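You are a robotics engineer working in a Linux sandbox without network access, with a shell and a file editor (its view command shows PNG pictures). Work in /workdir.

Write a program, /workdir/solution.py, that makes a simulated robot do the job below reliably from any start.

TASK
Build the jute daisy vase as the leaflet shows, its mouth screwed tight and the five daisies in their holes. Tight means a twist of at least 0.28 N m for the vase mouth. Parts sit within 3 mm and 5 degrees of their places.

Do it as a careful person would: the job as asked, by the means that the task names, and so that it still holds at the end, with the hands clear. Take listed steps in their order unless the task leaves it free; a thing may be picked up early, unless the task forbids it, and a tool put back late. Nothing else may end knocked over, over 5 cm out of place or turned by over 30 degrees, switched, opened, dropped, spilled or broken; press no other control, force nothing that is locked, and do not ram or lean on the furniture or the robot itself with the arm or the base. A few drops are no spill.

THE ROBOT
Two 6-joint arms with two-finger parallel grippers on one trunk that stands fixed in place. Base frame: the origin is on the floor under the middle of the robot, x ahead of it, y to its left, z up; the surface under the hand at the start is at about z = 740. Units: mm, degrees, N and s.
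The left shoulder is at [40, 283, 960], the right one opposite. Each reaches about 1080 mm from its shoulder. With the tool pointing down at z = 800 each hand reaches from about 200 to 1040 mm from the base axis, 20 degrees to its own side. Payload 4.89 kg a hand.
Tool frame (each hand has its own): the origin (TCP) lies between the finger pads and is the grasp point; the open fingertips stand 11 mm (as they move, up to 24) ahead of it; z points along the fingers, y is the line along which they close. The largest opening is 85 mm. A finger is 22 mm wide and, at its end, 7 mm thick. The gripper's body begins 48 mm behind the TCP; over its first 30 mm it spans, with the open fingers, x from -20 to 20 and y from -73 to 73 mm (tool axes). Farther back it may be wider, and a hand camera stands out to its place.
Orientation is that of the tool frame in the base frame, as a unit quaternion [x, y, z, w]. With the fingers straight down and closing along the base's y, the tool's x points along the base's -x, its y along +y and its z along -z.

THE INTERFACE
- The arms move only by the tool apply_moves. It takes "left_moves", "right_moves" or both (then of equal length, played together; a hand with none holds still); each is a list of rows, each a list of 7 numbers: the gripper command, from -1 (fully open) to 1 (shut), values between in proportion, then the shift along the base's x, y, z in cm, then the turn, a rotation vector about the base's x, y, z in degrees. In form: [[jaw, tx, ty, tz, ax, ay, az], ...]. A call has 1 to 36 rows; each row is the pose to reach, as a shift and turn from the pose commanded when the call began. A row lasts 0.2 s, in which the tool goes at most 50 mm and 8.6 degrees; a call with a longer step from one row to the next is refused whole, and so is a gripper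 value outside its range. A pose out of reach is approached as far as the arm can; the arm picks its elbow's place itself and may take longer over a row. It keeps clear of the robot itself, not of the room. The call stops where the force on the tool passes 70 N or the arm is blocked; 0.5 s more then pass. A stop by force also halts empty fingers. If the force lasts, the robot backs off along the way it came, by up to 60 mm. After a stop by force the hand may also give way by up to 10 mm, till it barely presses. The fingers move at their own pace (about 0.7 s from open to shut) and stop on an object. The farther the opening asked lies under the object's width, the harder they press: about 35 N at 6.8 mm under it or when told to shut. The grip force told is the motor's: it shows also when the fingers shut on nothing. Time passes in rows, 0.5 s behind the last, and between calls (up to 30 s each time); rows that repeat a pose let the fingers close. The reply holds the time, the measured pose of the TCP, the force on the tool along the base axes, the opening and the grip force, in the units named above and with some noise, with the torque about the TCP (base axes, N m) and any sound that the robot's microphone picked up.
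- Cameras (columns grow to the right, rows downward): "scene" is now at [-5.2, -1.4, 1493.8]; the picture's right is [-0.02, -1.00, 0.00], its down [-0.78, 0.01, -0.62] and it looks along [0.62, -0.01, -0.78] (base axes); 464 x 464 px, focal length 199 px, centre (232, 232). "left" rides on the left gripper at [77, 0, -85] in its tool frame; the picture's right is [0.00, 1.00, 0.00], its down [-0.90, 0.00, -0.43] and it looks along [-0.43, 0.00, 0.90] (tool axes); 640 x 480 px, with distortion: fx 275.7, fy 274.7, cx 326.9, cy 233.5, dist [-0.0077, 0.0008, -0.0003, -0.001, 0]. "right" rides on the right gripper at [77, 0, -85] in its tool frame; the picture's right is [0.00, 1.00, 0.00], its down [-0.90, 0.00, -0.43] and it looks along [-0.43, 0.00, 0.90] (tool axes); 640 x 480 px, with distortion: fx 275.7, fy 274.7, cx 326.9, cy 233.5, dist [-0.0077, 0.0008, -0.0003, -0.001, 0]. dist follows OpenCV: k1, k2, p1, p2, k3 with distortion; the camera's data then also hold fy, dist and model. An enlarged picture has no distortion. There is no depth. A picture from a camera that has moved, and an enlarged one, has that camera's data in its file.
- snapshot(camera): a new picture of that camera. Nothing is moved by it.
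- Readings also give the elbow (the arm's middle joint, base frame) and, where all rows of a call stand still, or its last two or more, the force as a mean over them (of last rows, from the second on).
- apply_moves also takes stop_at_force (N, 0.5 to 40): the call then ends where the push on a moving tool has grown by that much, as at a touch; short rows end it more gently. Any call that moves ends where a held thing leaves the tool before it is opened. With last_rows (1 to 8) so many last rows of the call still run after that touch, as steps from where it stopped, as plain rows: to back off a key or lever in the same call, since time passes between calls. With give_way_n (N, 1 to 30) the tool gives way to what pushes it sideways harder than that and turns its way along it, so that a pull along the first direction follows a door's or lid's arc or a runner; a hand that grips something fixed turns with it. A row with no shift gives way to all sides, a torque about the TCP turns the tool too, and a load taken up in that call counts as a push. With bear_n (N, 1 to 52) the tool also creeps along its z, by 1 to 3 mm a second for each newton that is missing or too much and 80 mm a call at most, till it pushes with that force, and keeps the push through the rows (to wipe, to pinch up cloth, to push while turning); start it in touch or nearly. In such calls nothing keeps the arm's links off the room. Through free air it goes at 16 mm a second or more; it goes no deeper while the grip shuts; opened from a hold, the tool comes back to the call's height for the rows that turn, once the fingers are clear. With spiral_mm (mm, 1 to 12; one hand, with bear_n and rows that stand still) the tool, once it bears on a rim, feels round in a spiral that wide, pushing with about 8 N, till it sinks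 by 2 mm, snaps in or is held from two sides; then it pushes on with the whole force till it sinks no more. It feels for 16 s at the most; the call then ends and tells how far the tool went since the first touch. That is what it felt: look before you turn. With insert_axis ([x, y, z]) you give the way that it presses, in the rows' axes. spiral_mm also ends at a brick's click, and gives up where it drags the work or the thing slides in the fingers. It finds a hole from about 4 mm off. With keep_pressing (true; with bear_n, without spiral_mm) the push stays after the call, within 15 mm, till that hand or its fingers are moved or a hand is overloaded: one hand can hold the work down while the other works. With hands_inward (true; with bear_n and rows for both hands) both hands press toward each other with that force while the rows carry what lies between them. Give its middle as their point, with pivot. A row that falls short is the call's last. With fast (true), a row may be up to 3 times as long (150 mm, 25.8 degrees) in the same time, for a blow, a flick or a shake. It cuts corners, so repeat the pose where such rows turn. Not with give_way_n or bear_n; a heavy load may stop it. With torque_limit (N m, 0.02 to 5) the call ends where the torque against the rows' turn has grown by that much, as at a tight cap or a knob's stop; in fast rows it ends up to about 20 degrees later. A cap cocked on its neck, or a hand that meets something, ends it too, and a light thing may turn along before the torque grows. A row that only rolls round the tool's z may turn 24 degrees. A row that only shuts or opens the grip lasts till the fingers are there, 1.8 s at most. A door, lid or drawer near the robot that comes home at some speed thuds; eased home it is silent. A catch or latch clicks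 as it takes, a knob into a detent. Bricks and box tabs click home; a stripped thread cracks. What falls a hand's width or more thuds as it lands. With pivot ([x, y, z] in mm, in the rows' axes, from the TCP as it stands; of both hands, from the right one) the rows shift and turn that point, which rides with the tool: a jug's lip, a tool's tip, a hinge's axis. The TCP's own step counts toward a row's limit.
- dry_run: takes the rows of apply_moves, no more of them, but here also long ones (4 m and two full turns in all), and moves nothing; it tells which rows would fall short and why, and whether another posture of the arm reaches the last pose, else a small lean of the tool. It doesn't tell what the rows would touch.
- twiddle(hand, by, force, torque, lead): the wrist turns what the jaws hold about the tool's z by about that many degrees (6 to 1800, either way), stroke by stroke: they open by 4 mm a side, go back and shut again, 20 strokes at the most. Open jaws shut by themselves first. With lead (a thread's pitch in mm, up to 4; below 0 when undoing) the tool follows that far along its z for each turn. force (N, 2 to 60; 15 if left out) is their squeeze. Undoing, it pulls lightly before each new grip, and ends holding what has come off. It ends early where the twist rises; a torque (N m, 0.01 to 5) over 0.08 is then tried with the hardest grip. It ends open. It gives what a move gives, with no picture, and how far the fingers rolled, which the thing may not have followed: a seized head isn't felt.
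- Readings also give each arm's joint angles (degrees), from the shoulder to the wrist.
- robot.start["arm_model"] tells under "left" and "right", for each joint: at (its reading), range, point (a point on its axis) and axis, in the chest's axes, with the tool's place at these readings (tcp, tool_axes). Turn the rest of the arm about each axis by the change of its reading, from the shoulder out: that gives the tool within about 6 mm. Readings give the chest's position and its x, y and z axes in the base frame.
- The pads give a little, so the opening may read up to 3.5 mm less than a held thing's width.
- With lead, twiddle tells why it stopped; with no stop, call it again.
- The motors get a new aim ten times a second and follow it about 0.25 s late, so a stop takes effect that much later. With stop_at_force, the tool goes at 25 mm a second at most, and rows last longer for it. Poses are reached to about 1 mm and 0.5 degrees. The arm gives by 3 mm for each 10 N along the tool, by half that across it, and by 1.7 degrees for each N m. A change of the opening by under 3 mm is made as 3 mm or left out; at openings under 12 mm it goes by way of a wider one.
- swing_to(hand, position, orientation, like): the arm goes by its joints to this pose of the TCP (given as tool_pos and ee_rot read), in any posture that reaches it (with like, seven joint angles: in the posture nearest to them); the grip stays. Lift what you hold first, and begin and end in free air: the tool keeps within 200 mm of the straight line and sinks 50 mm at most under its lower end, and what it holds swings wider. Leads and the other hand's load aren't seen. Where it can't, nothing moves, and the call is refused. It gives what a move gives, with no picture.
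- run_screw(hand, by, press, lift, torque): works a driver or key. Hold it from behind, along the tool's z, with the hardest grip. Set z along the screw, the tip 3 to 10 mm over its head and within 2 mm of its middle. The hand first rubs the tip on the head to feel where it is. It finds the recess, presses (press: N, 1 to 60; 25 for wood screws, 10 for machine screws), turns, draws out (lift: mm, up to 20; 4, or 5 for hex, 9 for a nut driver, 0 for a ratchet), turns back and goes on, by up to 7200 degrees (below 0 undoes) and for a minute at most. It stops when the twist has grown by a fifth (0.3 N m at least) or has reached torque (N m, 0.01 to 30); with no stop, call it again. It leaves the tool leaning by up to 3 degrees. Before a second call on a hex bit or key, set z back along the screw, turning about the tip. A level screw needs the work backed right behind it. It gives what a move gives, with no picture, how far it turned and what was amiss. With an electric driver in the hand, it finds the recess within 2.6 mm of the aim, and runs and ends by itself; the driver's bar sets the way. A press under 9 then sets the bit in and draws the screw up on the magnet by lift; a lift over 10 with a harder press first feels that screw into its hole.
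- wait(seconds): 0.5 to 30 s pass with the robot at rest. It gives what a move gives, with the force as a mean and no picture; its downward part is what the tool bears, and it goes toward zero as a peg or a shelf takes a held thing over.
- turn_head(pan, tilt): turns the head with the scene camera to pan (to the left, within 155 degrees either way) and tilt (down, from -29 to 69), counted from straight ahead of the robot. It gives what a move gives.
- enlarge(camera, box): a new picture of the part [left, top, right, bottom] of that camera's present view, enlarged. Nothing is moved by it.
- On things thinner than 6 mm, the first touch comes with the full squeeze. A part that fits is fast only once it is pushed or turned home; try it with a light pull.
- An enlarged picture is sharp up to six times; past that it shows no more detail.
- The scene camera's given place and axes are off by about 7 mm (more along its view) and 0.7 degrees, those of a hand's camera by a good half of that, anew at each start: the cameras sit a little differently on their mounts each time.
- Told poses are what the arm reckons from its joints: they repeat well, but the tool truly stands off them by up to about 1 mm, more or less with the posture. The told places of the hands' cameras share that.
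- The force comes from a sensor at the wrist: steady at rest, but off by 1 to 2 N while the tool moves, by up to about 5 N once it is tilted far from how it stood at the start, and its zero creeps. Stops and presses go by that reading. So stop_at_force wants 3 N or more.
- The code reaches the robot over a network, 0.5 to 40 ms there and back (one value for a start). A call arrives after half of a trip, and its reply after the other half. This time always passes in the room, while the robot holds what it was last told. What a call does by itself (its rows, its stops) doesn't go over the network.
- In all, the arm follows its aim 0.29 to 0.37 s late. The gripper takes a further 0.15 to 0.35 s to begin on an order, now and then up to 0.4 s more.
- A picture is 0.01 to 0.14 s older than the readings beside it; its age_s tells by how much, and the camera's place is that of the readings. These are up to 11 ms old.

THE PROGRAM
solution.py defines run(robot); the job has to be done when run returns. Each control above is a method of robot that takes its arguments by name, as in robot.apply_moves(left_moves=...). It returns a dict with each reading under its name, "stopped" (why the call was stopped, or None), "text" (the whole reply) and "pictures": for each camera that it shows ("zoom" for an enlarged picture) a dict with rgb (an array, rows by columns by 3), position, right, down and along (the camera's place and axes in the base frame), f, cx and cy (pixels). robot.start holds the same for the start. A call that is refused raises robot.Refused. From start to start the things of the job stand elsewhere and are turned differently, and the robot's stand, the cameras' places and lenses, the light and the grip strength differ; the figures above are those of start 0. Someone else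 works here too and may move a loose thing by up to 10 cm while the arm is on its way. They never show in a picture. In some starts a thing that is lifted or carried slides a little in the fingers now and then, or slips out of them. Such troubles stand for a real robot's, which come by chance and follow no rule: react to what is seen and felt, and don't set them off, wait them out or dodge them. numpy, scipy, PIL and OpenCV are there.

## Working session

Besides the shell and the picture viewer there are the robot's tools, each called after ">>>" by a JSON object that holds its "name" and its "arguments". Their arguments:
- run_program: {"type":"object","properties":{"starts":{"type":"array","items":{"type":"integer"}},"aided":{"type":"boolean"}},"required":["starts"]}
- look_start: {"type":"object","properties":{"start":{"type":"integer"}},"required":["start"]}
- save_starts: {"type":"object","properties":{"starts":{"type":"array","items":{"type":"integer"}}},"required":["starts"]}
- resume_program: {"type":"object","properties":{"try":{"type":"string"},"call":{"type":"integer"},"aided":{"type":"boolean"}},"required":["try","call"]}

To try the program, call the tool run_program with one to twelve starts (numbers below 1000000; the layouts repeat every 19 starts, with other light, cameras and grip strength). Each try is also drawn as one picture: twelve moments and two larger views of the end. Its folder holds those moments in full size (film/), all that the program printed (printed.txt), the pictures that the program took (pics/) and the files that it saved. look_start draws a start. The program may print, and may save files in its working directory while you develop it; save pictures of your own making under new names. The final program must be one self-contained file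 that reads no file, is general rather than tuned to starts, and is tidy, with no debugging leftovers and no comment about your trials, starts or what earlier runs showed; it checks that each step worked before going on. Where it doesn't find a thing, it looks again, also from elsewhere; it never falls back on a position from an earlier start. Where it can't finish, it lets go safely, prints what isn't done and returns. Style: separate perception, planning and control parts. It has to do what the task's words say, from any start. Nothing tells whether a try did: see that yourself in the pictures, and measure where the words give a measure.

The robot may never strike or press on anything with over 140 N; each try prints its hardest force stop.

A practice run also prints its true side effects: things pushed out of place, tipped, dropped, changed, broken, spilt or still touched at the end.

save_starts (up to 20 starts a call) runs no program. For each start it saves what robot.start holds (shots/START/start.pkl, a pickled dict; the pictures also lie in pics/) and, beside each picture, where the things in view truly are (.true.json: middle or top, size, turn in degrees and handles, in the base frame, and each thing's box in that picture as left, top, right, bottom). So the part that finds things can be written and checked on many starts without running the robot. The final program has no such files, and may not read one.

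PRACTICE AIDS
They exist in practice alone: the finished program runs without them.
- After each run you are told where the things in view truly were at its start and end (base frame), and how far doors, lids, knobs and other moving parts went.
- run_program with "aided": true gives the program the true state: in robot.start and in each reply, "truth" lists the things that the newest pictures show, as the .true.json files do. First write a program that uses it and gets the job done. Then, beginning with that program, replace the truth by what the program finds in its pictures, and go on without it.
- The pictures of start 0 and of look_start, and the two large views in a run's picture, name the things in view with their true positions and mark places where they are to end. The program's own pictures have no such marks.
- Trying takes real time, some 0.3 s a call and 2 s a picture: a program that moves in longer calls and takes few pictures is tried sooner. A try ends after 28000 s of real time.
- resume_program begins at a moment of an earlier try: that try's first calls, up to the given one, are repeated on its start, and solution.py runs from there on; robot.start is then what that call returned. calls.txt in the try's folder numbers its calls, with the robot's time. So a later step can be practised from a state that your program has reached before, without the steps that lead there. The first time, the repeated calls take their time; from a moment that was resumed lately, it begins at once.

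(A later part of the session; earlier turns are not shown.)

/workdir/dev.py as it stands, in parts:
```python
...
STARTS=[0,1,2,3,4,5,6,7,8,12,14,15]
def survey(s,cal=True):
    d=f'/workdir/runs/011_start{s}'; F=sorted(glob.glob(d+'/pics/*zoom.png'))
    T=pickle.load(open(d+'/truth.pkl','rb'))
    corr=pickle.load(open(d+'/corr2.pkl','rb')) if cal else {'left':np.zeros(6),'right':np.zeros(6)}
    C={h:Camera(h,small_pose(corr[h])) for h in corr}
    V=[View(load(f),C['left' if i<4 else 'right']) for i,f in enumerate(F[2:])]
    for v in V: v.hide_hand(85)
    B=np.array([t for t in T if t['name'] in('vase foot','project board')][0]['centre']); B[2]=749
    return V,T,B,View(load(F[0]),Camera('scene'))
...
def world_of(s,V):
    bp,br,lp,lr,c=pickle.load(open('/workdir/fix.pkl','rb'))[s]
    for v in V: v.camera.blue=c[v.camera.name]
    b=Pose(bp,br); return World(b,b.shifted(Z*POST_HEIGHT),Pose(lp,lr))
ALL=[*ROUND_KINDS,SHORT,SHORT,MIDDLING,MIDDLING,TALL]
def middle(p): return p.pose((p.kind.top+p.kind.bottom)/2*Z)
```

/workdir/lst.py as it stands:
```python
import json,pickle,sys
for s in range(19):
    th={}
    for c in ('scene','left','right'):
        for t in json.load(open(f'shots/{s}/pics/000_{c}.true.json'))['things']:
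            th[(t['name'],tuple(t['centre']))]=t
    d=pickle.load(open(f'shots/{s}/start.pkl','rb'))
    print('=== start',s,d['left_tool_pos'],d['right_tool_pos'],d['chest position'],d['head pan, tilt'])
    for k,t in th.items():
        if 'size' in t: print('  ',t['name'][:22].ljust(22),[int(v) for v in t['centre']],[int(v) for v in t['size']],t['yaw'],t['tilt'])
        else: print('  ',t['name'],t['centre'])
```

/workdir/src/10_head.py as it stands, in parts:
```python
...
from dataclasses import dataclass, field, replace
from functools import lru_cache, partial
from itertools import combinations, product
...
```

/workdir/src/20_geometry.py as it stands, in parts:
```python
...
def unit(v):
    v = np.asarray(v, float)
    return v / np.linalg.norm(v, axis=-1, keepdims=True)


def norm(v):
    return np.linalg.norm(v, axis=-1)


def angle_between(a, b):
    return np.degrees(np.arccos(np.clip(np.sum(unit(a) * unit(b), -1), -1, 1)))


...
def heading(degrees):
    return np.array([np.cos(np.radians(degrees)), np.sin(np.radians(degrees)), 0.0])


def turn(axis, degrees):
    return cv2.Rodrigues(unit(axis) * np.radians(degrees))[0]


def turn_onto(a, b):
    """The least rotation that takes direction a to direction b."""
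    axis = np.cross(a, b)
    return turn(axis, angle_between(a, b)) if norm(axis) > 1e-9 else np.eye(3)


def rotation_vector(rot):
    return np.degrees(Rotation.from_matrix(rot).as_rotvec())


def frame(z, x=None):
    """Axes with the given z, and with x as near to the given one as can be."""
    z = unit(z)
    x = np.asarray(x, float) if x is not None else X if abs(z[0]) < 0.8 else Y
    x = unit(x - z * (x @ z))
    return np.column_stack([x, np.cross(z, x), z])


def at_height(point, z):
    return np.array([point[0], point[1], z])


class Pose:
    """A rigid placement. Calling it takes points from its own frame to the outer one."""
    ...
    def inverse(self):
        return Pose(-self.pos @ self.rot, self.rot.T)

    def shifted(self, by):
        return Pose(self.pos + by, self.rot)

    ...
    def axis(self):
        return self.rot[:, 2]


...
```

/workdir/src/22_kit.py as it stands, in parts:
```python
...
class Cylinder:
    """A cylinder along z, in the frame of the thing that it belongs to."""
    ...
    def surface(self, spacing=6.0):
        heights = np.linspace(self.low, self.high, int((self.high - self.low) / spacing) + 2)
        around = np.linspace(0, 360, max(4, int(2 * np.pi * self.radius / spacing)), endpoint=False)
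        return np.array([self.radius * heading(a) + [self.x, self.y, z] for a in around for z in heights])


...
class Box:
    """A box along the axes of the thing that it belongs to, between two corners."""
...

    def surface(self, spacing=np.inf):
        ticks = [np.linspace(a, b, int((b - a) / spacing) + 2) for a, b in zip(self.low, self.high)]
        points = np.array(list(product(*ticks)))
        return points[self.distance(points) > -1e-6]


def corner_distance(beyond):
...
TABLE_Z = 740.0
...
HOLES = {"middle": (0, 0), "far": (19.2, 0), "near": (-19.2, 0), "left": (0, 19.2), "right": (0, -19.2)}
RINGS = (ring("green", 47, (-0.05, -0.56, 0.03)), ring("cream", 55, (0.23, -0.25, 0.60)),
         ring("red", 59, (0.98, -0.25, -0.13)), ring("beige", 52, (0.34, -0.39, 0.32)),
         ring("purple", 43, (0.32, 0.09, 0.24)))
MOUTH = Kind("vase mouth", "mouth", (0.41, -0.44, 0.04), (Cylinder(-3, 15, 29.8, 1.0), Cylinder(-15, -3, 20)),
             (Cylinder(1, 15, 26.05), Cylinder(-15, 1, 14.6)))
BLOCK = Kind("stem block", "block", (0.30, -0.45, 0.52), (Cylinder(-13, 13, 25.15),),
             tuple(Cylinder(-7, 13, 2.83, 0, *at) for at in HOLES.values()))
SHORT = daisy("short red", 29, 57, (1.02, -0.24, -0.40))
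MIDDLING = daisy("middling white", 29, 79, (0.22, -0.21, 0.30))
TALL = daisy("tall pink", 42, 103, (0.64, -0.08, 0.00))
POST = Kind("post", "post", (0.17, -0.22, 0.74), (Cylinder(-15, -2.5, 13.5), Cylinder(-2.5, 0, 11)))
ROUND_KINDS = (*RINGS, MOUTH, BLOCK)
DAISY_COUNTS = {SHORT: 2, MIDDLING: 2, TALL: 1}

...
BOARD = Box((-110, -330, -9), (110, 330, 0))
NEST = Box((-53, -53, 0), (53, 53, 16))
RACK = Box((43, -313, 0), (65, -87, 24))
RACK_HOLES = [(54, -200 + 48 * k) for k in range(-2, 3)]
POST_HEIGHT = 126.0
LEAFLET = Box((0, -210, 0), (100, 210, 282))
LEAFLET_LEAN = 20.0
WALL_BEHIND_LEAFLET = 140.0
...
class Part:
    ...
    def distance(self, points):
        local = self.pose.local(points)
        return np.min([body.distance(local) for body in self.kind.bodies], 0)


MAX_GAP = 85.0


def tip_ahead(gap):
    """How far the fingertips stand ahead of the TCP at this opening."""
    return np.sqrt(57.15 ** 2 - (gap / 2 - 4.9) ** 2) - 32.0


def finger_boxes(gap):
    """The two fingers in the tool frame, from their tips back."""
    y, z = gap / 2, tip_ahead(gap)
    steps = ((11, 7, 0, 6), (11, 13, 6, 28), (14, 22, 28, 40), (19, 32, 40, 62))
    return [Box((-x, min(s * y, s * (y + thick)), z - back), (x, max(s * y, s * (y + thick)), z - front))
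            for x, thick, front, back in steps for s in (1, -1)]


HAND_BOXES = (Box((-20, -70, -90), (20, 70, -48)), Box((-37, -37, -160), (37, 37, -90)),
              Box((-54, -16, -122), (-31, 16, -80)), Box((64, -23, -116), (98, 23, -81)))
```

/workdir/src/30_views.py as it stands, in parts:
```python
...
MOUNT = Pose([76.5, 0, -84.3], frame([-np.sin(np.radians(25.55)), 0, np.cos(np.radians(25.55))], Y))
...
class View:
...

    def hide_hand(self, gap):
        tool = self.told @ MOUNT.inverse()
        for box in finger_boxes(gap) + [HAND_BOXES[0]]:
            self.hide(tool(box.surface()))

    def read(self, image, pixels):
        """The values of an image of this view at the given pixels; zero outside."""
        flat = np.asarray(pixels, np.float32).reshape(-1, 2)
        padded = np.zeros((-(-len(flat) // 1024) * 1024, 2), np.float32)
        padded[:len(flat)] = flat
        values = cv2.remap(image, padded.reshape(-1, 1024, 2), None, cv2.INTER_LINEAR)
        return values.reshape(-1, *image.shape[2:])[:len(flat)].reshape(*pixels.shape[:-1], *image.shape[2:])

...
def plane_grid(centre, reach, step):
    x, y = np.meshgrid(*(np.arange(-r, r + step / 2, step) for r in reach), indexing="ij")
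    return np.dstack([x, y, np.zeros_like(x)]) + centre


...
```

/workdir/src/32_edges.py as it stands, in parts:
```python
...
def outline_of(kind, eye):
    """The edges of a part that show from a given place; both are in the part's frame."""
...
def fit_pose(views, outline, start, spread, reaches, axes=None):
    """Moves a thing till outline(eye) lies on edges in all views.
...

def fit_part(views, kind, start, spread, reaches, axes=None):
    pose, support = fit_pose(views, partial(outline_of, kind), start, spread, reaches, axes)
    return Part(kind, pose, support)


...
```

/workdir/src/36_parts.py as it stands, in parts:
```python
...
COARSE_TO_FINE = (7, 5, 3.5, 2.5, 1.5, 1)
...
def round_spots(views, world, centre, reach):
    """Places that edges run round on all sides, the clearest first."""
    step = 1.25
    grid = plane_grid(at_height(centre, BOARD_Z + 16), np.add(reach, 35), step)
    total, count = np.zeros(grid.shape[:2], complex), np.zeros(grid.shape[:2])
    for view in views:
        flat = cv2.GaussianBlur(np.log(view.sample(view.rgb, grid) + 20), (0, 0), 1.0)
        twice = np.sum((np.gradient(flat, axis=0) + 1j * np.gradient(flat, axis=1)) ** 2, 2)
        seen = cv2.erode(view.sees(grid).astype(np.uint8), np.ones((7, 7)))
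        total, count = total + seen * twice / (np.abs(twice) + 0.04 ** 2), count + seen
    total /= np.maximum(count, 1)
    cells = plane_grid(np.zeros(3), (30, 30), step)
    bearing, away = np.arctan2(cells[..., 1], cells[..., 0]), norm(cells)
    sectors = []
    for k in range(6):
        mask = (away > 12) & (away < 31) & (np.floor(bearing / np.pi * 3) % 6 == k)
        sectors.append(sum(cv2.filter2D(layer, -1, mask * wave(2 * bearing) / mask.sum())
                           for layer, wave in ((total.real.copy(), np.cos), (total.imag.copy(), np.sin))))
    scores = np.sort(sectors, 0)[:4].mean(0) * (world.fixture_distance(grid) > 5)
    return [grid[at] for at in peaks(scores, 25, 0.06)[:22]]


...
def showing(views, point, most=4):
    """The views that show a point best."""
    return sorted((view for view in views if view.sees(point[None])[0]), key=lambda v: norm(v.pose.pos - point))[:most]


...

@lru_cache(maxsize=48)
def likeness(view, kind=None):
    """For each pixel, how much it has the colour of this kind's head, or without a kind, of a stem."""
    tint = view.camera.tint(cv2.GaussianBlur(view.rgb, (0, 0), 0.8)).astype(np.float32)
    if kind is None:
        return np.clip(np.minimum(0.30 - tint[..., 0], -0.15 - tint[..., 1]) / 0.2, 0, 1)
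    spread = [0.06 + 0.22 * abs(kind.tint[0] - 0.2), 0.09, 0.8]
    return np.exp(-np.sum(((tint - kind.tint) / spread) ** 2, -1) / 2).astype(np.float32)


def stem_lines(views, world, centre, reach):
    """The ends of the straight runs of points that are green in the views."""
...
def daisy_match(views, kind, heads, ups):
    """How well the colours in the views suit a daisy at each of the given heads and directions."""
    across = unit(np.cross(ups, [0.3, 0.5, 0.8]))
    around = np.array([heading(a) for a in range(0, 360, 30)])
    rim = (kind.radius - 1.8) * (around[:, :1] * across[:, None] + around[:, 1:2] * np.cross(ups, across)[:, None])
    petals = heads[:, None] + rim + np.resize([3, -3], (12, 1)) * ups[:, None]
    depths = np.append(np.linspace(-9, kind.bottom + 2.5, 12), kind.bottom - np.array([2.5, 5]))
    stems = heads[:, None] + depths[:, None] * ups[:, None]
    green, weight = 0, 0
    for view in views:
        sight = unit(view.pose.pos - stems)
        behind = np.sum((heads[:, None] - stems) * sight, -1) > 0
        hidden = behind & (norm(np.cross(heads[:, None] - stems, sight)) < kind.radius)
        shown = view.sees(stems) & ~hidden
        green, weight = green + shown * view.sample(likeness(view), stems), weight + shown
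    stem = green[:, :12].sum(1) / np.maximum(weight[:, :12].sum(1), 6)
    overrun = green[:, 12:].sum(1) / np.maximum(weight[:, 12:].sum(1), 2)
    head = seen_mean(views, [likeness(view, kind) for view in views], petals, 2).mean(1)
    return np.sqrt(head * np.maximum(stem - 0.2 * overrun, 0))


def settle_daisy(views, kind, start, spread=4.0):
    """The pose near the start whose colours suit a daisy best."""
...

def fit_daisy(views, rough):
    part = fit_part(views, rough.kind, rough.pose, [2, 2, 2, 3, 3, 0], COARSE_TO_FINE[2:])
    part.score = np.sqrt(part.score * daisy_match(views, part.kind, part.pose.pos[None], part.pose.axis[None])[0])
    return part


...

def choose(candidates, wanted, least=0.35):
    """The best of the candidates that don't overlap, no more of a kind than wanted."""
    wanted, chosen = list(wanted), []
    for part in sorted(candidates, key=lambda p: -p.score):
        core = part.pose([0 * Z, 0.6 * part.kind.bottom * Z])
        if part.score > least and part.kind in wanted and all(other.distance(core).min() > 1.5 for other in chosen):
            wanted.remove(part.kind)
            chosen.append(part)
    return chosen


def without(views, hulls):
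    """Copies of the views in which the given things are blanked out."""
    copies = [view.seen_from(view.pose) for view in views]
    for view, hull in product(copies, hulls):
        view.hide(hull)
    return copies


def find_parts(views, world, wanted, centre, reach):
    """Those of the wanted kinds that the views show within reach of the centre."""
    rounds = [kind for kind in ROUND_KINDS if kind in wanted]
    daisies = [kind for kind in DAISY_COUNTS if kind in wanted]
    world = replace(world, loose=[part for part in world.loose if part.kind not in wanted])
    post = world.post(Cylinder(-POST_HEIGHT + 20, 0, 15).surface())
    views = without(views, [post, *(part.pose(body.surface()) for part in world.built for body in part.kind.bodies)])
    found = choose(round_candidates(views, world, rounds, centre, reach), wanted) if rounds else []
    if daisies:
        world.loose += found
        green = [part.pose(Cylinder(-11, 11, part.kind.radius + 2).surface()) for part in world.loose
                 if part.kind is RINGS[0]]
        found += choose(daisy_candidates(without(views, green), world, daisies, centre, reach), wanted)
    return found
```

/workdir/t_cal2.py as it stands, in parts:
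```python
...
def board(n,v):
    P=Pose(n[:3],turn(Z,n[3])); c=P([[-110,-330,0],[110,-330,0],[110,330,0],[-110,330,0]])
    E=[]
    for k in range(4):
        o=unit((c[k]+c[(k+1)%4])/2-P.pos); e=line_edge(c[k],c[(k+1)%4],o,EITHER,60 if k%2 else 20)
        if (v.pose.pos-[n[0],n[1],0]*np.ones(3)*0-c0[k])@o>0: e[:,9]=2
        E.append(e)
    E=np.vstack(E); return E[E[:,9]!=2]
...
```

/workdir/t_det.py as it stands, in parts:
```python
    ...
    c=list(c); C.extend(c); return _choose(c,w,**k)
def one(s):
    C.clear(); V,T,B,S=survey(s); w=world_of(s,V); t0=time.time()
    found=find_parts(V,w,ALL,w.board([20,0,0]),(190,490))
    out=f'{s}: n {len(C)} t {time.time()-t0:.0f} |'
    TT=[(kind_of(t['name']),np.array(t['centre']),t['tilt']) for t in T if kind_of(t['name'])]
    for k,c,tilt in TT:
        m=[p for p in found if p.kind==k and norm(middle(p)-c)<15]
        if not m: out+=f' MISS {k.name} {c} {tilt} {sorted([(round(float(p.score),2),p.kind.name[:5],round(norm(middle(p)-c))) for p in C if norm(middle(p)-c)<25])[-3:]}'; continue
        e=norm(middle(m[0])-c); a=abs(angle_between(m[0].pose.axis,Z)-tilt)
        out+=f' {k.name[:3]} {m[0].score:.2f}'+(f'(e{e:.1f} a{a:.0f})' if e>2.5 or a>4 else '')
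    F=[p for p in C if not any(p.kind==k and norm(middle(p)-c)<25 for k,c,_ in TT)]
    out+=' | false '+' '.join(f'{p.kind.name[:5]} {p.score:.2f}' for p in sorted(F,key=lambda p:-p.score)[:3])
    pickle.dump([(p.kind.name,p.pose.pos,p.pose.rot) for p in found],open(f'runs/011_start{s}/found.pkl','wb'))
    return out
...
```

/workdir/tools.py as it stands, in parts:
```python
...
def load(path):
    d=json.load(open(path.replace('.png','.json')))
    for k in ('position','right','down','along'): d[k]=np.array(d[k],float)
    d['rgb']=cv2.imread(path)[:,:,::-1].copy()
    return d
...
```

```bash
cd /workdir && python3 - <<'E'
p='/workdir/src/36_parts.py'; s=open(p).read()
s=s.replace('''def likeness(view, kind=None):
    """For each pixel, how much it has the colour of this kind's head, or without a kind, of a stem."""
    tint = view.camera.tint(cv2.GaussianBlur(view.rgb, (0, 0), 0.8)).astype(np.float32)
    if kind is None:
        return np.clip(np.minimum(0.30 - tint[..., 0], -0.15 - tint[..., 1]) / 0.2, 0, 1)
    spread = [0.06 + 0.22 * abs(kind.tint[0] - 0.2), 0.09, 0.8]
    return np.exp(-np.sum(((tint - kind.tint) / spread) ** 2, -1) / 2).astype(np.float32)
''','''def likeness(view, wanted=None):
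    """For each pixel, how much it has the wanted tint, or without one, the green of a stem."""
    tint = view.camera.tint(cv2.GaussianBlur(view.rgb, (0, 0), 0.8)).astype(np.float32)
    if wanted is None:
        return np.clip(np.minimum(0.30 - tint[..., 0], -0.15 - tint[..., 1]) / 0.2, 0, 1)
    spread = [0.06 + 0.22 * abs(wanted[0] - 0.2), 0.09, 0.8]
    return np.exp(-np.sum(((tint - wanted) / spread) ** 2, -1) / 2).astype(np.float32)
''').replace("likeness(view, kind) for","likeness(view, kind.tint) for")
s=s.replace("stem = green[:, :12].sum(1) / np.maximum(weight[:, :12].sum(1), 6)","stem = (green[:, :12].sum(1) + 1.5) / (weight[:, :12].sum(1) + 3)")
a=s.index('def fit_daisy'); b=s.index('def choose')
s=s[:a]+'''def fit_daisy(views, kind, start, sunk=0.0, spread=4.0):
    """The daisy near the start; so much of its stem may be sunk in a hole."""
    head, stem = kind.bodies
    shown = replace(kind, bodies=(head, replace(stem, low=stem.low + sunk)))
    rough = settle_daisy(views, shown, start, spread)
    if rough.score < 0.3:
        return Part(kind, rough.pose, 0.0)
    fine = fit_part(views, shown, rough.pose, [2, 2, 2, 3, 3, 0], COARSE_TO_FINE[2:])
    match = daisy_match(views, shown, fine.pose.pos[None], fine.pose.axis[None])[0]
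    return Part(kind, fine.pose, np.sqrt(fine.score * match))


def daisy_candidates(views, world, kinds, centre, reach):
    starts = [(kind, Pose(world.board([*hole, RACK.high[2] - RACK_HOLE_DEPTH - kind.bottom])), RACK_HOLE_DEPTH)
              for hole in RACK_HOLES for kind in kinds]
    for ends in stem_lines(views, world, centre, reach):
        for (tip, neck), kind in product((ends, ends[::-1]), kinds):
            up = unit(neck - tip)
            heads = [tip - up * (kind.bottom + 1), neck + 6 * up]
            if norm(heads[0] - tip) > norm(heads[1] - tip) - 15:
                starts += [(kind, Pose(head, frame(up)), 0) for head in heads[:1 + (norm(heads[0] - heads[1]) > 6)]]
    for kind, start, sunk in starts:
        near = showing(views, start.pos, 5)
        if len(near) > 1 and daisy_match(near, kind, start.pos[None], start.axis[None])[0] > 0.1:
            yield fit_daisy(near, kind, start, sunk, 1.5 if sunk else 4.0)


'''+s[b:]
open(p,'w').write(s)
p='/workdir/src/22_kit.py'; s=open(p).read()
s=s.replace("POST_HEIGHT =","RACK_HOLE_DEPTH = 22.0\nPOST_HEIGHT =")
open(p,'w').write(s)
p='/workdir/t_det.py'; s=open(p).read()
s=s.replace("def one(s)","import dev; dev.choose=choose\ndef one(s)")
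open(p,'w').write(s)
E
export OMP_NUM_THREADS=1 OPENBLAS_NUM_THREADS=1; python3 t_det.py 0 14 15 4 8 12; python3 lst.py | grep -E "daisy.* [0-3]$"
```

```text
0: n 82 t 13 | gre 0.71 cre 0.61 red 0.79 bei 0.83 pur 0.74 ste 0.76 sho 0.74 sho 0.64 mid 0.57 mid 0.72 tal 0.59(e2.9 a2) vas 0.68 | false cream 0.51 middl 0.32 beige 0.31
14: n 106 t 14 | gre 0.78 cre 0.81 red 0.76 bei 0.84 pur 0.82 ste 0.82 sho 0.75 sho 0.57 mid 0.81 mid 0.80 tal 0.69 vas 0.61 | false cream 0.50 beige 0.46 tall  0.37
15: n 123 t 16 | gre 0.74 cre 0.78 red 0.77 bei 0.78 pur 0.75 ste 0.82 sho 0.76 sho 0.60(e3.0 a4) mid 0.66 mid 0.75 tal 0.80 vas 0.71 | false cream 0.48 short 0.44 short 0.44
4: n 69 t 11 | gre 0.78 cre 0.71 red 0.72 bei 0.81 pur 0.73 ste 0.95 sho 0.74 sho 0.75 mid 0.80 mid 0.81 tal 0.82 vas 0.68 | false cream 0.50 middl 0.49 vase  0.45
8: n 86 t 13 | gre 0.78 cre 0.65 red 0.83 bei 0.82 pur 0.61 ste 0.63 sho 0.68 sho 0.64 mid 0.69 mid 0.67 tal 0.72 vas 0.64 | false cream 0.50 middl 0.50 middl 0.43
12: n 63 t 13 | gre 0.74 cre 0.61 red 0.78 bei 0.77 pur 0.63(e1.4 a5) ste 0.84 sho 0.71 sho 0.72 mid 0.75 mid 0.78 tal 0.74 vas 0.73 | false cream 0.50 middl 0.33 middl 0.32
   tall twine daisy       [729, -146, 803] [42, 42, 103] -90.0 2
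   short twine daisy      [779, -149, 780] [29, 29, 57] -90.0 1
   tall twine daisy       [779, -245, 803] [42, 42, 103] -90.0 2
   short twine daisy      [780, -50, 779] [29, 29, 57] -90.0 0
```

```bash
cd /workdir
python3 - <<'E'
p='/workdir/src/22_kit.py'; s=open(p).read()
s=s.replace('''    def surface(self, spacing=np.inf):
        ticks = [np.linspace(a, b, int((b - a) / spacing) + 2) for a, b in zip(self.low, self.high)]
        points = np.array(list(product(*ticks)))
        return points[self.distance(points) > -1e-6]
''','''    def surface(self, spacing=np.inf):
        """Points along the twelve edges."""
        ticks = [np.linspace(a, b, int((b - a) / spacing) + 2) for a, b in zip(self.low, self.high)]
        points = np.array(list(product(*ticks)))
        return points[np.sum((points == self.low) | (points == self.high), 1) >= 2]
''')
s=s.replace('''        return np.min([body.distance(local) for body in self.kind.bodies], 0)
''','''        return np.min([body.distance(local) for body in self.kind.bodies], 0)

    def hulls(self, grow=0.0):
        return [self.pose(Cylinder(b.low - grow, b.high + grow, b.radius + grow).surface()) for b in self.kind.bodies]


@dataclass(frozen=True)
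class Step:
    """One part of the leaflet: what it is put on, and where it then sits in that thing's frame."""
    kind: Kind
    base: Kind
    places: tuple


def daisy_step(kind, *holes):
    return Step(kind, BLOCK, tuple((*HOLES[hole], BLOCK.bores[0].low - kind.bottom) for hole in holes))


STEPS = (*(Step(kind, POST, ((0, 0, -101 + 19 * k),)) for k, kind in enumerate(RINGS)),
         Step(MOUTH, POST, ((0, 0, THREAD_LENGTH),)), Step(BLOCK, MOUTH, ((0, 0, 14),)),
         *[daisy_step(SHORT, "left", "right")] * 2, *[daisy_step(MIDDLING, "far", "near")] * 2,
         daisy_step(TALL, "middle"))
''')
s=s.replace("DAISY_COUNTS = {SHORT: 2, MIDDLING: 2, TALL: 1}","DAISY_KINDS = (SHORT, MIDDLING, TALL)\nTHREAD_LENGTH, THREAD_PITCH = 9.0, 3.0")
s=s.replace('''HAND_BOXES = (Box((-20, -70, -90), (20, 70, -48)), Box((-37, -37, -160), (37, 37, -90)),
              Box((-54, -16, -122), (-31, 16, -80)), Box((64, -23, -116), (98, 23, -81)))''','''HAND_BOXES = (Box((-20, -24, -70), (20, 24, -48)), Box((-20, -68, -90), (20, 68, -55)),
              Box((-37, -37, -160), (37, 37, -90)), Box((-54, -16, -122), (-31, 16, -80)),
              Box((64, -23, -116), (98, 23, -81)))''')
open(p,'w').write(s)
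p='/workdir/src/36_parts.py'; s=open(p).read()
s=s.replace("DAISY_COUNTS","DAISY_KINDS")
s=s.replace('''    post = world.post(Cylinder(-POST_HEIGHT + 20, 0, 15).surface())
    views = without(views, [post, *(part.pose(body.surface()) for part in world.built for body in part.kind.bodies)])''','''    post = world.post.pose(Cylinder(-POST_HEIGHT + 20, 0, 15).surface())
    views = without(views, [post, *(hull for part in world.built for hull in part.hulls())])''')
s=s.replace('''        green = [part.pose(Cylinder(-11, 11, part.kind.radius + 2).surface()) for part in world.loose
                 if part.kind is RINGS[0]]''','''        green = [part.hulls(2)[0] for part in world.loose if part.kind is RINGS[0]]''')
open(p,'w').write(s)
p='/workdir/src/30_views.py'; s=open(p).read()
s=s.replace('''    def hide_hand(self, gap):
        tool = self.told @ MOUNT.inverse()
        for box in finger_boxes(gap) + [HAND_BOXES[0]]:
''','''    def hide_hand(self, tool, gap):
        for box in finger_boxes(gap) + list(HAND_BOXES[:2] if self.camera.name != "scene" else HAND_BOXES):
''')
open(p,'w').write(s)
p='/workdir/src/32_edges.py'; s=open(p).read()
s=s.replace('''def fit_part(views, kind, start, spread, reaches, axes=None):
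    pose, support = fit_pose(views, partial(outline_of, kind), start, spread, reaches, axes)
    return Part(kind, pose, support)''','''def fit_part(views, kind, start, spread, reaches, axes=None, above=-np.inf):
    """Fits a part's outline, leaving out what lies below the given height of its own frame."""
    def outline(eye):
        rows = outline_of(kind, eye)
        return rows[rows[:, 2] > above]

    return Part(kind, *fit_pose(views, outline, start, spread, reaches, axes))''')
open(p,'w').write(s)
p='/workdir/src/10_head.py'; s=open(p).read(); s=s.replace("lru_cache, partial","lru_cache"); open(p,'w').write(s)
p='/workdir/dev.py'; s=open(p).read()
s=s.replace("v.hide_hand(85)","v.hide_hand(v.told@MOUNT.inverse(),85)").replace("World(b,b.shifted(Z*POST_HEIGHT)","World(b,Part(POST,b.shifted(Z*POST_HEIGHT))")
open(p,'w').write(s)
E
cat > src/24_world.py <<'E'
@dataclass(eq=False)
class World:
    """What the robot knows of the table: the fixtures, the loose parts and the parts built in."""
    board: Pose
    post: Part
    leaflet: Pose = None
    loose: list = field(default_factory=list)
    built: list = field(default_factory=list)

    def base_of(self, step):
        return next(part for part in [self.post, *self.built] if part.kind is step.base)

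    def vase_top(self):
        return max(part.pose.pos[2] + part.kind.top for part in [self.post, *self.built])

    def fixture_distances(self, points):
        local = self.board.local(points)
        distances = [np.minimum(points[..., 2] - TABLE_Z, BOARD.distance(local)), NEST.distance(local),
                     RACK.distance(local), Cylinder(-POST_HEIGHT, 0, 14).distance(self.post.pose.local(points))]
        if self.leaflet is not None:
            face = self.leaflet @ Pose(rot=turn(Y, LEAFLET_LEAN))
            distances += [LEAFLET.distance(face.local(points)), WALL_BEHIND_LEAFLET - self.leaflet.local(points)[..., 0]]
        return distances

    def distances(self, points, without=()):
        """How far the points are from each thing; parts that are far from all of them are left out."""
        flat = points.reshape(-1, 3)
        around = Box(flat.min(0, initial=np.inf), flat.max(0, initial=-np.inf))
        near = [part for part in self.loose + self.built if part not in without
                and around.distance(part.pose.pos) < 30 + max(part.kind.radius + 5, -part.kind.bottom)]
        return np.array(self.fixture_distances(points) + [part.distance(points) for part in near])

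    def distance(self, points, without=()):
        return self.distances(points, without).min(0)


E
sed -i 's/(world.fixture_distance(grid) > 5)/(np.min(world.fixture_distances(grid), 0) > 5)/' src/36_parts.py
cat > src/50_motion.py <<'E'
# ======================================================================================
# Planning: the arm's reach, clearances and routes
# ======================================================================================

LEFT, RIGHT = 1, -1
DOWN = frame(-Z, -X)
UPPER_ARM, FOREARM, WRIST_OFFSET, WRIST_LINK, TOOL_LENGTH = 425.0, 392.2, 133.9, 99.7, 242.0
ROLL_LIMIT = 171.0
ROW_SHIFT, ROW_TURN = 45.0, 8.0


def shoulder(side):
    return np.array([60.0, 420.0 * side, 960.0])


class Posture:
    """How an arm stands, elbow up, for each of some tool poses."""

    def __init__(self, side, poses):
        self.pos, self.rot = np.array([p.pos for p in poses]), np.array([p.rot for p in poses])
        axis = self.rot[:, :, 2]
        wrist = self.pos - TOOL_LENGTH * axis
        dx, dy, _ = (wrist - shoulder(side)).T
        yaw = np.arctan2(dy, dx) + np.arcsin(side * WRIST_OFFSET / np.maximum(np.hypot(dx, dy), WRIST_OFFSET))
        forward = np.column_stack([np.cos(yaw), np.sin(yaw), 0 * yaw])
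        sideways = np.cross(Z, forward)
        self.link = unit(np.cross(axis, sideways) + 1e-9)
        self.roll = np.degrees(np.arctan2(np.sum(np.cross(self.rot[:, :, 0], self.link) * axis, 1),
                                          -np.sum(self.rot[:, :, 0] * self.link, 1)))
        joint = wrist - WRIST_LINK * self.link
        out, up = np.sum((joint - shoulder(side)) * forward, 1), joint[:, 2] - shoulder(side)[2]
        self.stretch = np.hypot(out, up)
        self.reachable = ((out > 150) & (self.stretch < UPPER_ARM + FOREARM - 8) & (np.abs(self.roll) < ROLL_LIMIT)
                          & (np.abs(np.sum(axis * sideways, 1)) < 0.95))
        bend = np.arccos(np.clip((FOREARM ** 2 + self.stretch ** 2 - UPPER_ARM ** 2) / (2 * FOREARM * self.stretch), -1, 1))
        slope = (np.arctan2(up, out) - bend)[:, None]
        to_elbow, outer = -np.cos(slope) * forward - np.sin(slope) * Z, joint + 127 * side * sideways
        self.knuckles = np.stack([wrist + 55 * axis, wrist, wrist - 25 * axis, joint, (joint + outer) / 2, outer,
                                  outer + 90 * to_elbow, outer + 180 * to_elbow], 1)


@lru_cache(maxsize=16)
def hand_points(gap):
    """Points on the fingers and on the rest of the hand, in the tool frame."""
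    fingers = [box.surface(7.5 if k < 4 else 13) for k, box in enumerate(finger_boxes(gap))]
    return np.vstack(fingers), np.vstack([box.surface(20) for box in HAND_BOXES])


def clearances(world, posture, gap, without=(), load=None):
    """For each pose, a row with its distances from the things around."""
    def placed(points):
        return points @ posture.rot.transpose(0, 2, 1) + posture.pos[:, None]

    fingers, body = hand_points(round(gap))
    rows = [world.distances(placed(fingers), without).min(2), world.distances(placed(body), without).min(2) - 2,
            world.distances(posture.knuckles, without).min(2) - 65]
    if load is not None:
        rows.append(world.distances(placed(np.vstack(load.hulls())), without).min(2))
    return np.vstack(rows).T


def room(world, side, poses, gap, without=(), load=None):
    """The least clearance of each pose; far below zero if the arm can't reach it."""
    posture = Posture(side, poses)
    return np.where(posture.reachable, clearances(world, posture, gap, without, load).min(1), -999.0)


def glide(side, start, goal, shift=ROW_SHIFT):
    """Rows along a straight line, turning the way that keeps the last joint within its range."""
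    rolls = Posture(side, [start, goal]).roll

    def between(count):
        shares = np.arange(1, count + 1) / count
        poses = [Pose(start.pos + t * (goal.pos - start.pos), frame(start.axis + t * (goal.axis - start.axis)))
                 for t in shares]
        spins = rolls[0] + shares * (rolls[1] - rolls[0]) - Posture(side, poses).roll
        return [pose @ Pose(rot=turn(Z, spin)) for pose, spin in zip(poses, spins)]

    rough = [start] + between(10)
    angle = 10 * max(norm(rotation_vector(b.rot @ a.rot.T)) for a, b in zip(rough, rough[1:]))
    return between(int(max(norm(goal.pos - start.pos) / shift, angle / ROW_TURN)) + 1)


def route(world, side, start, goal, gap, load=None):
    """Rows that take the tool clear of everything to the goal, or None."""
    margin = min(14.0, *(room(world, side, [start, goal], gap, load=load) - 1.5))
    ways = [[goal]]
    for lift, back in sorted(product((0, 35, 70, 110, 160), (0, 110, 220)), key=lambda o: 2 * o[0] + 1.2 * o[1]):
        height = max(start.pos[2], goal.pos[2]) + lift
        a, b = (Pose(at_height(pose.pos, height), pose.rot) for pose in (start, goal))
        ways.append([a, b, goal] if back == 0 else [a, a.shifted(-back * X), b.shifted(-back * X), b, goal])
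    for way in ways:
        legs = [(a, b) for a, b in zip([start] + way, way) if not np.allclose(a.pos, b.pos) or a.rot is not b.rot]
        dense = [pose for a, b in legs for pose in glide(side, a, b, 12.0)]
        if not dense or room(world, side, dense, gap, load=load).min() > max(margin, -20):
            return [pose for a, b in legs for pose in glide(side, a, b)] or [goal]
    return None


def nearest_free(world, side, pose, gap, margin=20.0):
    """The pose itself or one shifted up, back or toward the arm's own side, that has room."""
    shifts = sorted(product((0, -40, -80, -130), (0, 40 * side, 80 * side, 130 * side), (0, 30, 60, 100)), key=norm)
    options = [pose.shifted(np.array(shift, float)) for shift in shifts]
    free = np.nonzero(room(world, side, options, gap) > margin)[0]
    return options[free[0]] if len(free) else None


def camera_pose(place, target, yaw):
    """The tool pose that has the camera at a place, with the target in the part of its picture that is free."""
    rot = turn(Z, yaw) @ DOWN
    rot = turn_onto(rot @ turn(Y, -7) @ Z, target - place) @ rot
    return Pose(place - rot @ MOUNT.pos, rot)


def survey_poses(side, centre):
    """Four views over one half of the board, from all its sides."""
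    views = (((10, 400), (0, 300), -90), ((-130, 310), (-25, 290), 0), ((-130, 70), (-25, 100), 0), ((10, 90), (0, 170), 90))
    return [camera_pose(centre + [place[0], side * place[1], 320], centre + [aim[0], side * aim[1], 0], side * yaw)
            for place, aim, yaw in views]


def look_poses(world, side, tool, target, gap):
    """Two poses near a tool pose, from which the camera sees the target from different sides."""
    options, costs = [], []
    for upright, back, ahead, aside in product((0, 0.5, 1), (115, 160), (0, 45, -35), (-55, 0, 55)):
        rot = turn_onto(tool.axis, unit(tool.axis - upright * (tool.axis + Z))) @ tool.rot
        options.append(Pose(target - rot @ [ahead, aside, back], rot))
        costs.append(12 * abs(upright - 0.5) + 0.3 * (back - 115) + 0.3 * abs(ahead))
    eyes = np.array([option(MOUNT.pos) for option in options])
    sight = target + unit(eyes - target)[:, None] * np.linspace(35, 190, 16)[:, None]
    costs = np.array(costs) + 60 * (world.distance(sight).min(1) < 14) + 999 * (room(world, side, options, gap) < 15)
    worth = 4 * np.minimum(angle_between((eyes - target)[:, None], eyes - target), 28) - costs - costs[:, None]
    pair = np.unravel_index(np.argmax(worth), worth.shape)
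    return [options[k] for k in pair] if worth[pair] > -500 else None


E
cat > src/52_grasps.py <<'E'
# ======================================================================================
# Planning: grasps and places
# ======================================================================================

APPROACH = 38.0
TIP_DEPTHS = {"ring": (6, 3), "mouth": (5, 2), "block": (-3.5, -6), "daisy": (8, 5, 2.5)}


@dataclass
class Grasp:
    side: int
    tool: Pose
    width: float
    opening: float
    slant: float         # from the tool's z to the part's downward axis, toward the camera's side
    cost: float


@dataclass
class Plan:
    grasp: Grasp
    goal: Pose           # of the part
    builds: bool         # else the part is only put down where it can be taken better


def grip_sites(kind, any_way):
    """Where the fingertips may go: the body, a height on its axis, depth and slide of the tips, and a cost."""
    body = kind.bodies[0]
    sites = [(body, (body.low + body.high) / 2, depth, 0, 0.4 * k) for k, depth in enumerate(TIP_DEPTHS[kind.shape])]
    if any_way and kind.shape == "daisy":
        stem = kind.bodies[1]
        sites += [(stem, height, 4, slide, 1 + 0.03 * abs(slide) + 0.02 * abs(height))
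                  for height in (-22, -38) for slide in (0, -6, 6)]
    return sites


def slant_cost(kind, slant):
    """How badly a grasp at this slant suits building the part in."""
    if kind.shape == "daisy":
        return ((slant - 50) / 25) ** 2 if 20 <= slant <= 80 else np.inf
    return (slant / 12) ** 2 if abs(slant) <= 30 else np.inf


def grasps(world, side, part, any_way, near=None):
    """The grasps that have room, the best first."""
    kind, options = part.kind, []
    base = frame(-part.pose.axis, Z if abs(part.pose.axis[2]) < 0.99 else X)
    for slant, spin in product(range(-180, 180, 10), range(0, 360, 15 if any_way else 10)):
        rot = base @ turn(Z, spin) @ turn(Y, -slant)
        lean, bank = angle_between(rot[:, 2], -Z), 90 - angle_between(rot[:, 1], Z)
        cost = (0 if any_way else slant_cost(kind, slant)) + (lean / 45) ** 2 + (bank / 20) ** 2
        if near is not None:
            cost += norm(rotation_vector(rot @ near.rot.T)) / 60
        if lean > 62 or abs(bank) > 42 or cost == np.inf:
            continue
        for (body, height, depth, slide, extra), spare in product(grip_sites(kind, any_way), (16, 9)):
            width = 2 * body.radius
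            tool = Pose(part.pose(height * Z) + rot @ [slide, 0, depth - tip_ahead(width)], rot)
            options.append(Grasp(side, tool, width, width + spare, slant, cost + extra + 0.6 * (spare < 16)))
    if not options:
        return []
    posture = Posture(side, [grasp.tool for grasp in options])
    for grasp, roll, stretch in zip(options, posture.roll, posture.stretch):
        grasp.cost += (abs(roll) / 150) ** 4 + (stretch / 790) ** 12
    options = [grasp for grasp, ok in zip(options, posture.reachable) if ok]
    for backed, shut in ((0, True), (0, False), (12, False), (APPROACH, False)):
        kept = []
        for gap in {grasp.width if shut else grasp.opening for grasp in options}:
            group = [grasp for grasp in options if (grasp.width if shut else grasp.opening) == gap]
            posture = Posture(side, [grasp.tool @ Pose(-backed * Z) for grasp in group])
            rows = clearances(world, posture, gap, [part] if shut else [])
            for grasp, row, ok in zip(group, rows, posture.reachable):
                if ok and row.min() > 1.2:
                    grasp.cost += (backed == 0) * 3 * np.exp(-row / 2.5).sum()
                    kept.append(grasp)
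        options = kept
    return sorted(options, key=lambda grasp: grasp.cost)


def free_seat(world, step, side):
    """Where this step's part is to sit; of two free holes, the one that is harder to reach later."""
    base = world.base_of(step)
    seats = [base.pose @ Pose(place) for place in step.places]
    taken = [part.pose(part.kind.bottom * Z) for part in world.built if part.kind is step.kind]
    seats = [seat for seat in seats if all(norm((seat.pos - tip)[:2]) > 10 for tip in taken)]
    return max(seats, key=lambda seat: norm(seat.pos - shoulder(side)))


def hover_shift(world, kind, seat, tool):
    """From the seat to where the held part and what it goes on can be seen in one picture."""
    up = (world.vase_top() + 9 - seat.pos[2] - kind.bottom) * Z
    if kind.shape == "daisy":
        return up
    return up + 6 * Z - unit(at_height(tool.rot[:, 0], 0)) * (kind.radius + (34 if kind is BLOCK else 20))


def lowest_stand(world, side, tool, gap):
    """How far above this pose the hand has to stay for want of room."""
    lifts = np.arange(0, 70, 1.0)
    free = room(world, side, [tool.shifted(lift * Z) for lift in lifts], gap) > 2.5
    return lifts[free][0] if free.any() else np.inf


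def seat_spin(world, side, held, width, seat, roll):
    """The seat turned about its axis as suits the hand best, or None. held is in the tool frame."""
    kind = held.kind
    options = [seat @ Pose(rot=turn(Z, spin)) for spin in range(0, 360, 90 if kind is BLOCK else 10)]
    tools = [option @ held.pose.inverse() for option in options]
    posture = Posture(side, tools)
    costs = np.abs(posture.roll - roll) / 200 + (np.abs(posture.roll) / 150) ** 4
    if kind.shape == "daisy":
        off_side = angle_between(-posture.rot[:, :, 1], side * X)
        costs += np.where(off_side < 42, (off_side / 20) ** 2, np.inf)
    costs[~posture.reachable] = np.inf
    for k in np.argsort(costs)[:np.isfinite(costs).sum()]:
        tool = tools[k]
        low = tool.shifted(max(0, world.post.pose.pos[2] - 50 - seat.pos[2]) * Z) if kind.shape == "ring" else tool
        hover = tool.shifted(hover_shift(world, kind, seat, tool))
        poses = [low.shifted(2 * Z), low @ Pose(-APPROACH * Z), hover]
        if room(world, side, poses, width + 9).min() > 2:
            return options[k]
    return None


def resting_places(world, kind, without):
    """Level spots with much room around them that both hands reach, with the ways to lie there."""
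    spots = world.board(plane_grid([-60, 0, 0], (150, 300), 20.0).reshape(-1, 3))
    beyond = (np.abs(world.board.local(spots)[:, :2]) - BOARD.high[:2]).max(1)
    spots[beyond > 0, 2] = TABLE_Z
    size = max(kind.radius, (kind.top - kind.bottom) / 2)
    space = world.distances(spots + 12 * Z, without)[1:].min(0) - size
    stretch = np.max([Posture(side, [Pose(spot, DOWN) for spot in spots]).stretch for side in (LEFT, RIGHT)], 0)
    worth = np.minimum(space, 75) - 0.3 * np.maximum(stretch - 700, 0) - 0.04 * norm(spots - world.board.pos)
    worth -= 999 * (np.abs(beyond) < size + 8)
    for spot in spots[np.argsort(-worth)[:3]]:
        if kind.shape != "daisy":
            yield [Pose(spot - kind.bottom * Z)]
            continue
        head, stem = kind.bodies
        rise = np.arctan2(head.radius - stem.radius, stem.high - stem.low)
        ups = [np.cos(rise) * heading(yaw) + np.sin(rise) * Z for yaw in range(0, 360, 30)]
        yield [Pose(at_height(spot + size * up, spot[2] + head.radius + 0.5), frame(up, Z)) for up in ups]


def rest_pose(world, side, held, width, without=()):
    """A pose in which the held part can be put down the right way up, or lying, or None."""
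    for poses in resting_places(world, held.kind, without):
        options = [(pose @ Pose(rot=turn(Z, spin))).shifted(drop * Z)
                   for pose in poses for spin in range(0, 360, 15) for drop in (0, 4)]
        tools = [option @ held.pose.inverse() for option in options]
        posture = Posture(side, tools)
        costs = (angle_between(posture.rot[:, :, 2], -Z) / 45) ** 2 + (posture.rot[:, 2, 1] / 0.2) ** 2
        costs += (posture.roll / 150) ** 4 + np.resize([0, 1], len(options))
        order = [k for k in np.argsort(costs) if posture.reachable[k] and costs[k] < 9][:40]
        if order:
            free = np.min([room(world, side, [tools[k] for k in order], gap, without) for gap in (width, width + 12)], 0)
            if free.max() > 1.5:
                return options[order[np.argmax(free > 1.5)]]
    return None


def first_distinct(options, count):
    """The first grasps of the list that differ in slant, width or depth."""
    distinct = {}
    for grasp in options:
        distinct.setdefault((grasp.slant, grasp.width, round(grasp.tool.pos[2] / 2)), grasp)
    return list(distinct.values())[:count]


def plan_move(world, step, part, sides, near=None):
    """How to build a part in; if it can't be taken so, how to put it down where it can."""
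    others = replace(world, loose=[other for other in world.loose if other is not part])
    for builds in (True, False):
        options = [grasp for side in sides for grasp in first_distinct(grasps(world, side, part, not builds, near), 25)]
        for grasp in sorted(options, key=lambda g: g.cost + 0.5 * sides.index(g.side)):
            held, side = Part(part.kind, grasp.tool.inverse() @ part.pose), grasp.side
            if builds:
                roll = Posture(side, [grasp.tool]).roll[0]
                goal = seat_spin(others, side, held, grasp.width, free_seat(world, step, side), roll)
            else:
                goal = rest_pose(others, side, held, grasp.width)
            if goal is not None:
                return Plan(grasp, goal, builds)
    return None


E
cat > t_plan.py <<'E'
from dev import *
from multiprocessing import Pool
K={k.name:k for k in ALL}
def one(s):
    V,T,B,S=survey(s); w=world_of(s,V); out=f'== {s}\n'
    w.loose=[Part(K[n],Pose(p,r)) for n,p,r in pickle.load(open(f'runs/011_start{s}/found.pkl','rb'))]
    for st in STEPS:
        part=[p for p in w.loose if p.kind is st.kind][0]
        for tries in range(3):
            t=time.time(); pl=plan_move(w,st,part,[LEFT,RIGHT])
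            if pl is None: out+=f'  NOPLAN {st.kind.name} {part.pose.pos} {part.pose.axis}\n'; break
            g=pl.grasp; lp=look_poses(w,g.side,g.tool,middle(part),g.opening)
            if g.cost>6 or not pl.builds or lp is None or st.kind.shape=='daisy':
                out+=f'  {st.kind.name[:8]} {"L" if g.side>0 else "R"} {"build" if pl.builds else "RELOC "+str(pl.goal.pos)} tilt {angle_between(part.pose.axis,Z):.0f} slant {g.slant} lean {angle_between(g.tool.axis,-Z):.0f} w {g.width} {g.opening-g.width:.0f} cost {g.cost:.1f} t {time.time()-t:.1f} {"NOLOOK" if lp is None else ""}\n'
            if pl.builds: break
            part.pose=pl.goal
        w.loose.remove(part); seat=free_seat(w,st,pl.grasp.side if pl else 1)
        w.built.append(Part(st.kind,seat.shifted(-9*Z*(st.kind is MOUTH))))
    return out
with Pool(2) as P:
    for o in P.imap(one,[int(a) for a in sys.argv[1:]] or STARTS): print(o,end='')
E
export OMP_NUM_THREADS=1 OPENBLAS_NUM_THREADS=1; time python3 t_plan.py
```

```text
== 0
  short re R build tilt 75 slant 60 lean 15 w 29.0 16 cost 1.2 t 0.4 
  short re L build tilt 92 slant 80 lean 23 w 29.0 16 cost 7.1 t 0.5 
  NOPLAN middling white daisy [ 701.39 -237.74  762.68] [ 0.09 -0.98  0.16]
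  NOPLAN middling white daisy [765.19 -61.82 753.79] [-0.01 -0.01 -1.  ]
  tall pin L build tilt 0 slant 40 lean 40 w 42.0 16 cost 1.2 t 3.2 
== 1
  short re L RELOC [530.69 129.27 759.  ] tilt 92 slant -90 lean 2 w 4.6 9 cost 3.8 t 3.3 
  short re R build tilt 76 slant 60 lean 16 w 29.0 16 cost 0.9 t 1.3 
  short re L build tilt 92 slant 60 lean 32 w 29.0 16 cost 2.2 t 0.7 
  middling R build tilt 81 slant 70 lean 11 w 29.0 16 cost 1.7 t 0.3 
  middling L RELOC [588.42  36.   755.  ] tilt 88 slant 90 lean 2 w 29.0 16 cost 3.3 t 1.7 
  middling L build tilt 80 slant 70 lean 14 w 29.0 16 cost 2.3 t 0.7 
  tall pin R RELOC [578.47  80.67 761.5 ] tilt 84 slant 100 lean 16 w 4.6 16 cost 2.4 t 2.0 
  tall pin L build tilt 79 slant 60 lean 19 w 42.0 16 cost 0.6 t 0.9 
== 2
  short re L build tilt 90 slant 70 lean 20 w 29.0 16 cost 2.6 t 0.3 
  short re R build tilt 90 slant 70 lean 20 w 29.0 16 cost 2.2 t 0.5 
  middling L build tilt 81 slant 70 lean 11 w 29.0 16 cost 2.4 t 0.7 
  middling R build tilt 74 slant 70 lean 4 w 29.0 16 cost 2.7 t 0.3 
  tall pin R RELOC [628.71  79.95 761.5 ] tilt 79 slant 110 lean 31 w 4.6 16 cost 3.1 t 1.3 
  tall pin L build tilt 79 slant 60 lean 19 w 42.0 16 cost 0.6 t 1.0 
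== 3
  short re R build tilt 91 slant 70 lean 21 w 29.0 16 cost 2.0 t 0.5 
  short re L RELOC [642.37 114.53 764.  ] tilt 76 slant 80 lean 4 w 29.0 16 cost 1.9 t 2.2 
  short re L build tilt 76 slant 60 lean 16 w 29.0 16 cost 1.1 t 0.7 
  middling R build tilt 80 slant 60 lean 20 w 29.0 16 cost 1.4 t 0.3 
  middling R RELOC [454.89 -84.53 759.  ] tilt 179 slant -150 lean 31 w 4.6 16 cost 2.5 t 17.1 
  middling L build tilt 80 slant 60 lean 20 w 29.0 16 cost 0.7 t 1.2 
  tall pin L build tilt 79 slant 60 lean 21 w 42.0 16 cost 1.6 t 1.1 
== 4
  short re R RELOC [455.38  76.84 759.  ] tilt 179 slant -140 lean 40 w 4.6 16 cost 3.4 t 15.2 
  short re L build tilt 76 slant 60 lean 16 w 29.0 16 cost 0.6 t 1.3 
  short re R build tilt 65 slant 60 lean 10 w 29.0 16 cost 1.8 t 0.9 
  middling L build tilt 81 slant 60 lean 21 w 29.0 16 cost 2.9 t 0.4 
  middling R RELOC [489.08 123.92 755.  ] tilt 88 slant 90 lean 2 w 4.6 16 cost 2.3 t 2.7 
  middling L build tilt 80 slant 60 lean 22 w 29.0 16 cost 2.2 t 0.9 
  tall pin L build tilt 79 slant 60 lean 21 w 42.0 16 cost 2.0 t 0.7 
== 5
  short re L build tilt 91 slant 70 lean 23 w 29.0 16 cost 6.1 t 0.4 
  short re L RELOC [581.26 119.15 755.  ] tilt 92 slant -70 lean 27 w 4.6 9 cost 6.1 t 2.8 
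  short re L build tilt 76 slant 50 lean 26 w 29.0 16 cost 2.8 t 0.8 
  middling R RELOC [638.88 124.8  755.  ] tilt 81 slant 80 lean 1 w 29.0 16 cost 0.6 t 1.8 
  middling L build tilt 80 slant 70 lean 14 w 29.0 16 cost 2.2 t 0.7 
  middling R RELOC [571.48  85.88 755.  ] tilt 76 slant -80 lean 15 w 29.0 9 cost 8.7 t 2.3 
  middling L build tilt 80 slant 60 lean 20 w 29.0 16 cost 1.7 t 0.5 
  tall pin R RELOC [628.92 130.65 761.5 ] tilt 80 slant 110 lean 30 w 4.6 16 cost 3.4 t 1.4 
  tall pin L build tilt 79 slant 60 lean 19 w 42.0 16 cost 0.6 t 1.0 
== 6
  short re L build tilt 91 slant 70 lean 21 w 29.0 16 cost 4.5 t 0.5 
  short re L RELOC [476.54 234.6  755.  ] tilt 91 slant -80 lean 11 w 4.6 9 cost 3.9 t 4.2 
  short re L build tilt 76 slant 70 lean 11 w 29.0 16 cost 3.7 t 0.5 
  middling L build tilt 72 slant 70 lean 2 w 29.0 16 cost 2.9 t 0.7 
  middling L build tilt 81 slant 50 lean 31 w 29.0 16 cost 2.5 t 0.8 
  tall pin L build tilt 73 slant 70 lean 10 w 42.0 16 cost 2.0 t 0.9 
== 7
  NOPLAN short red daisy [ 836.98 -407.87  743.11] [-0.01  0.   -1.  ]
  short re R build tilt 71 slant 70 lean 9 w 29.0 16 cost 4.4 t 0.8 
  middling R build tilt 88 slant 70 lean 18 w 29.0 16 cost 2.6 t 0.3 
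  middling L build tilt 81 slant 50 lean 31 w 29.0 16 cost 3.1 t 0.6 
  tall pin L build tilt 95 slant 60 lean 35 w 42.0 16 cost 2.6 t 0.7 
== 8
  short re L RELOC [604.82 133.99 759.  ] tilt 179 slant -140 lean 40 w 4.6 16 cost 3.7 t 9.3 
  short re L build tilt 76 slant 60 lean 16 w 29.0 16 cost 0.7 t 0.9 
  NOPLAN short red daisy [926.47  -5.04 752.58] [0.12 0.97 0.22]
  middling R RELOC [571.12  86.92 755.  ] tilt 79 slant -80 lean 1 w 4.6 16 cost 2.8 t 2.5 
  middling L build tilt 80 slant 60 lean 20 w 29.0 16 cost 1.7 t 0.5 
  middling R RELOC [638.52 125.83 755.  ] tilt 75 slant 70 lean 5 w 4.6 16 cost 3.0 t 1.2 
  middling L build tilt 80 slant 70 lean 14 w 29.0 16 cost 2.2 t 0.7 
  tall pin L build tilt 74 slant 70 lean 19 w 42.0 16 cost 7.3 t 0.6 
== 12
  NOPLAN short red daisy [755.14  29.39 762.84] [-0.06  1.   -0.01]
  short re L build tilt 90 slant 60 lean 30 w 29.0 16 cost 2.8 t 0.4 
  middling R RELOC [588.08 124.95 755.  ] tilt 87 slant 100 lean 13 w 29.0 16 cost 1.6 t 1.2 
  middling L build tilt 80 slant 60 lean 22 w 29.0 16 cost 2.2 t 0.8 
  NOPLAN middling white daisy [863.77  31.72 753.81] [ 0.68 -0.73  0.04]
  tall pin L build tilt 96 slant 60 lean 36 w 42.0 16 cost 2.0 t 0.6 
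== 14
  short re R build tilt 91 slant 70 lean 21 w 29.0 16 cost 2.5 t 0.5 
  short re L build tilt 1 slant 40 lean 40 w 29.0 16 cost 1.5 t 2.5 
  middling L build tilt 81 slant 60 lean 21 w 29.0 16 cost 2.2 t 0.8 
  middling R build tilt 87 slant 70 lean 17 w 29.0 16 cost 1.9 t 0.4 
  tall pin R build tilt 2 slant 40 lean 41 w 42.0 16 cost 1.1 t 2.6 
== 15
  short re R build tilt 65 slant 60 lean 5 w 29.0 16 cost 1.4 t 0.7 
  short re L build tilt 4 slant 40 lean 37 w 29.0 16 cost 1.1 t 2.9 
  middling R build tilt 88 slant 60 lean 28 w 29.0 16 cost 2.8 t 0.3 
  middling R RELOC [587.75  73.7  755.  ] tilt 89 slant 90 lean 15 w 29.0 16 cost 4.2 t 1.8 
  middling L build tilt 80 slant 60 lean 22 w 29.0 16 cost 2.2 t 0.7 
  tall pin R build tilt 95 slant 60 lean 35 w 42.0 16 cost 1.9 t 0.7 
real	2m49.971s
user	5m13.423s
sys	0m2.768s
```

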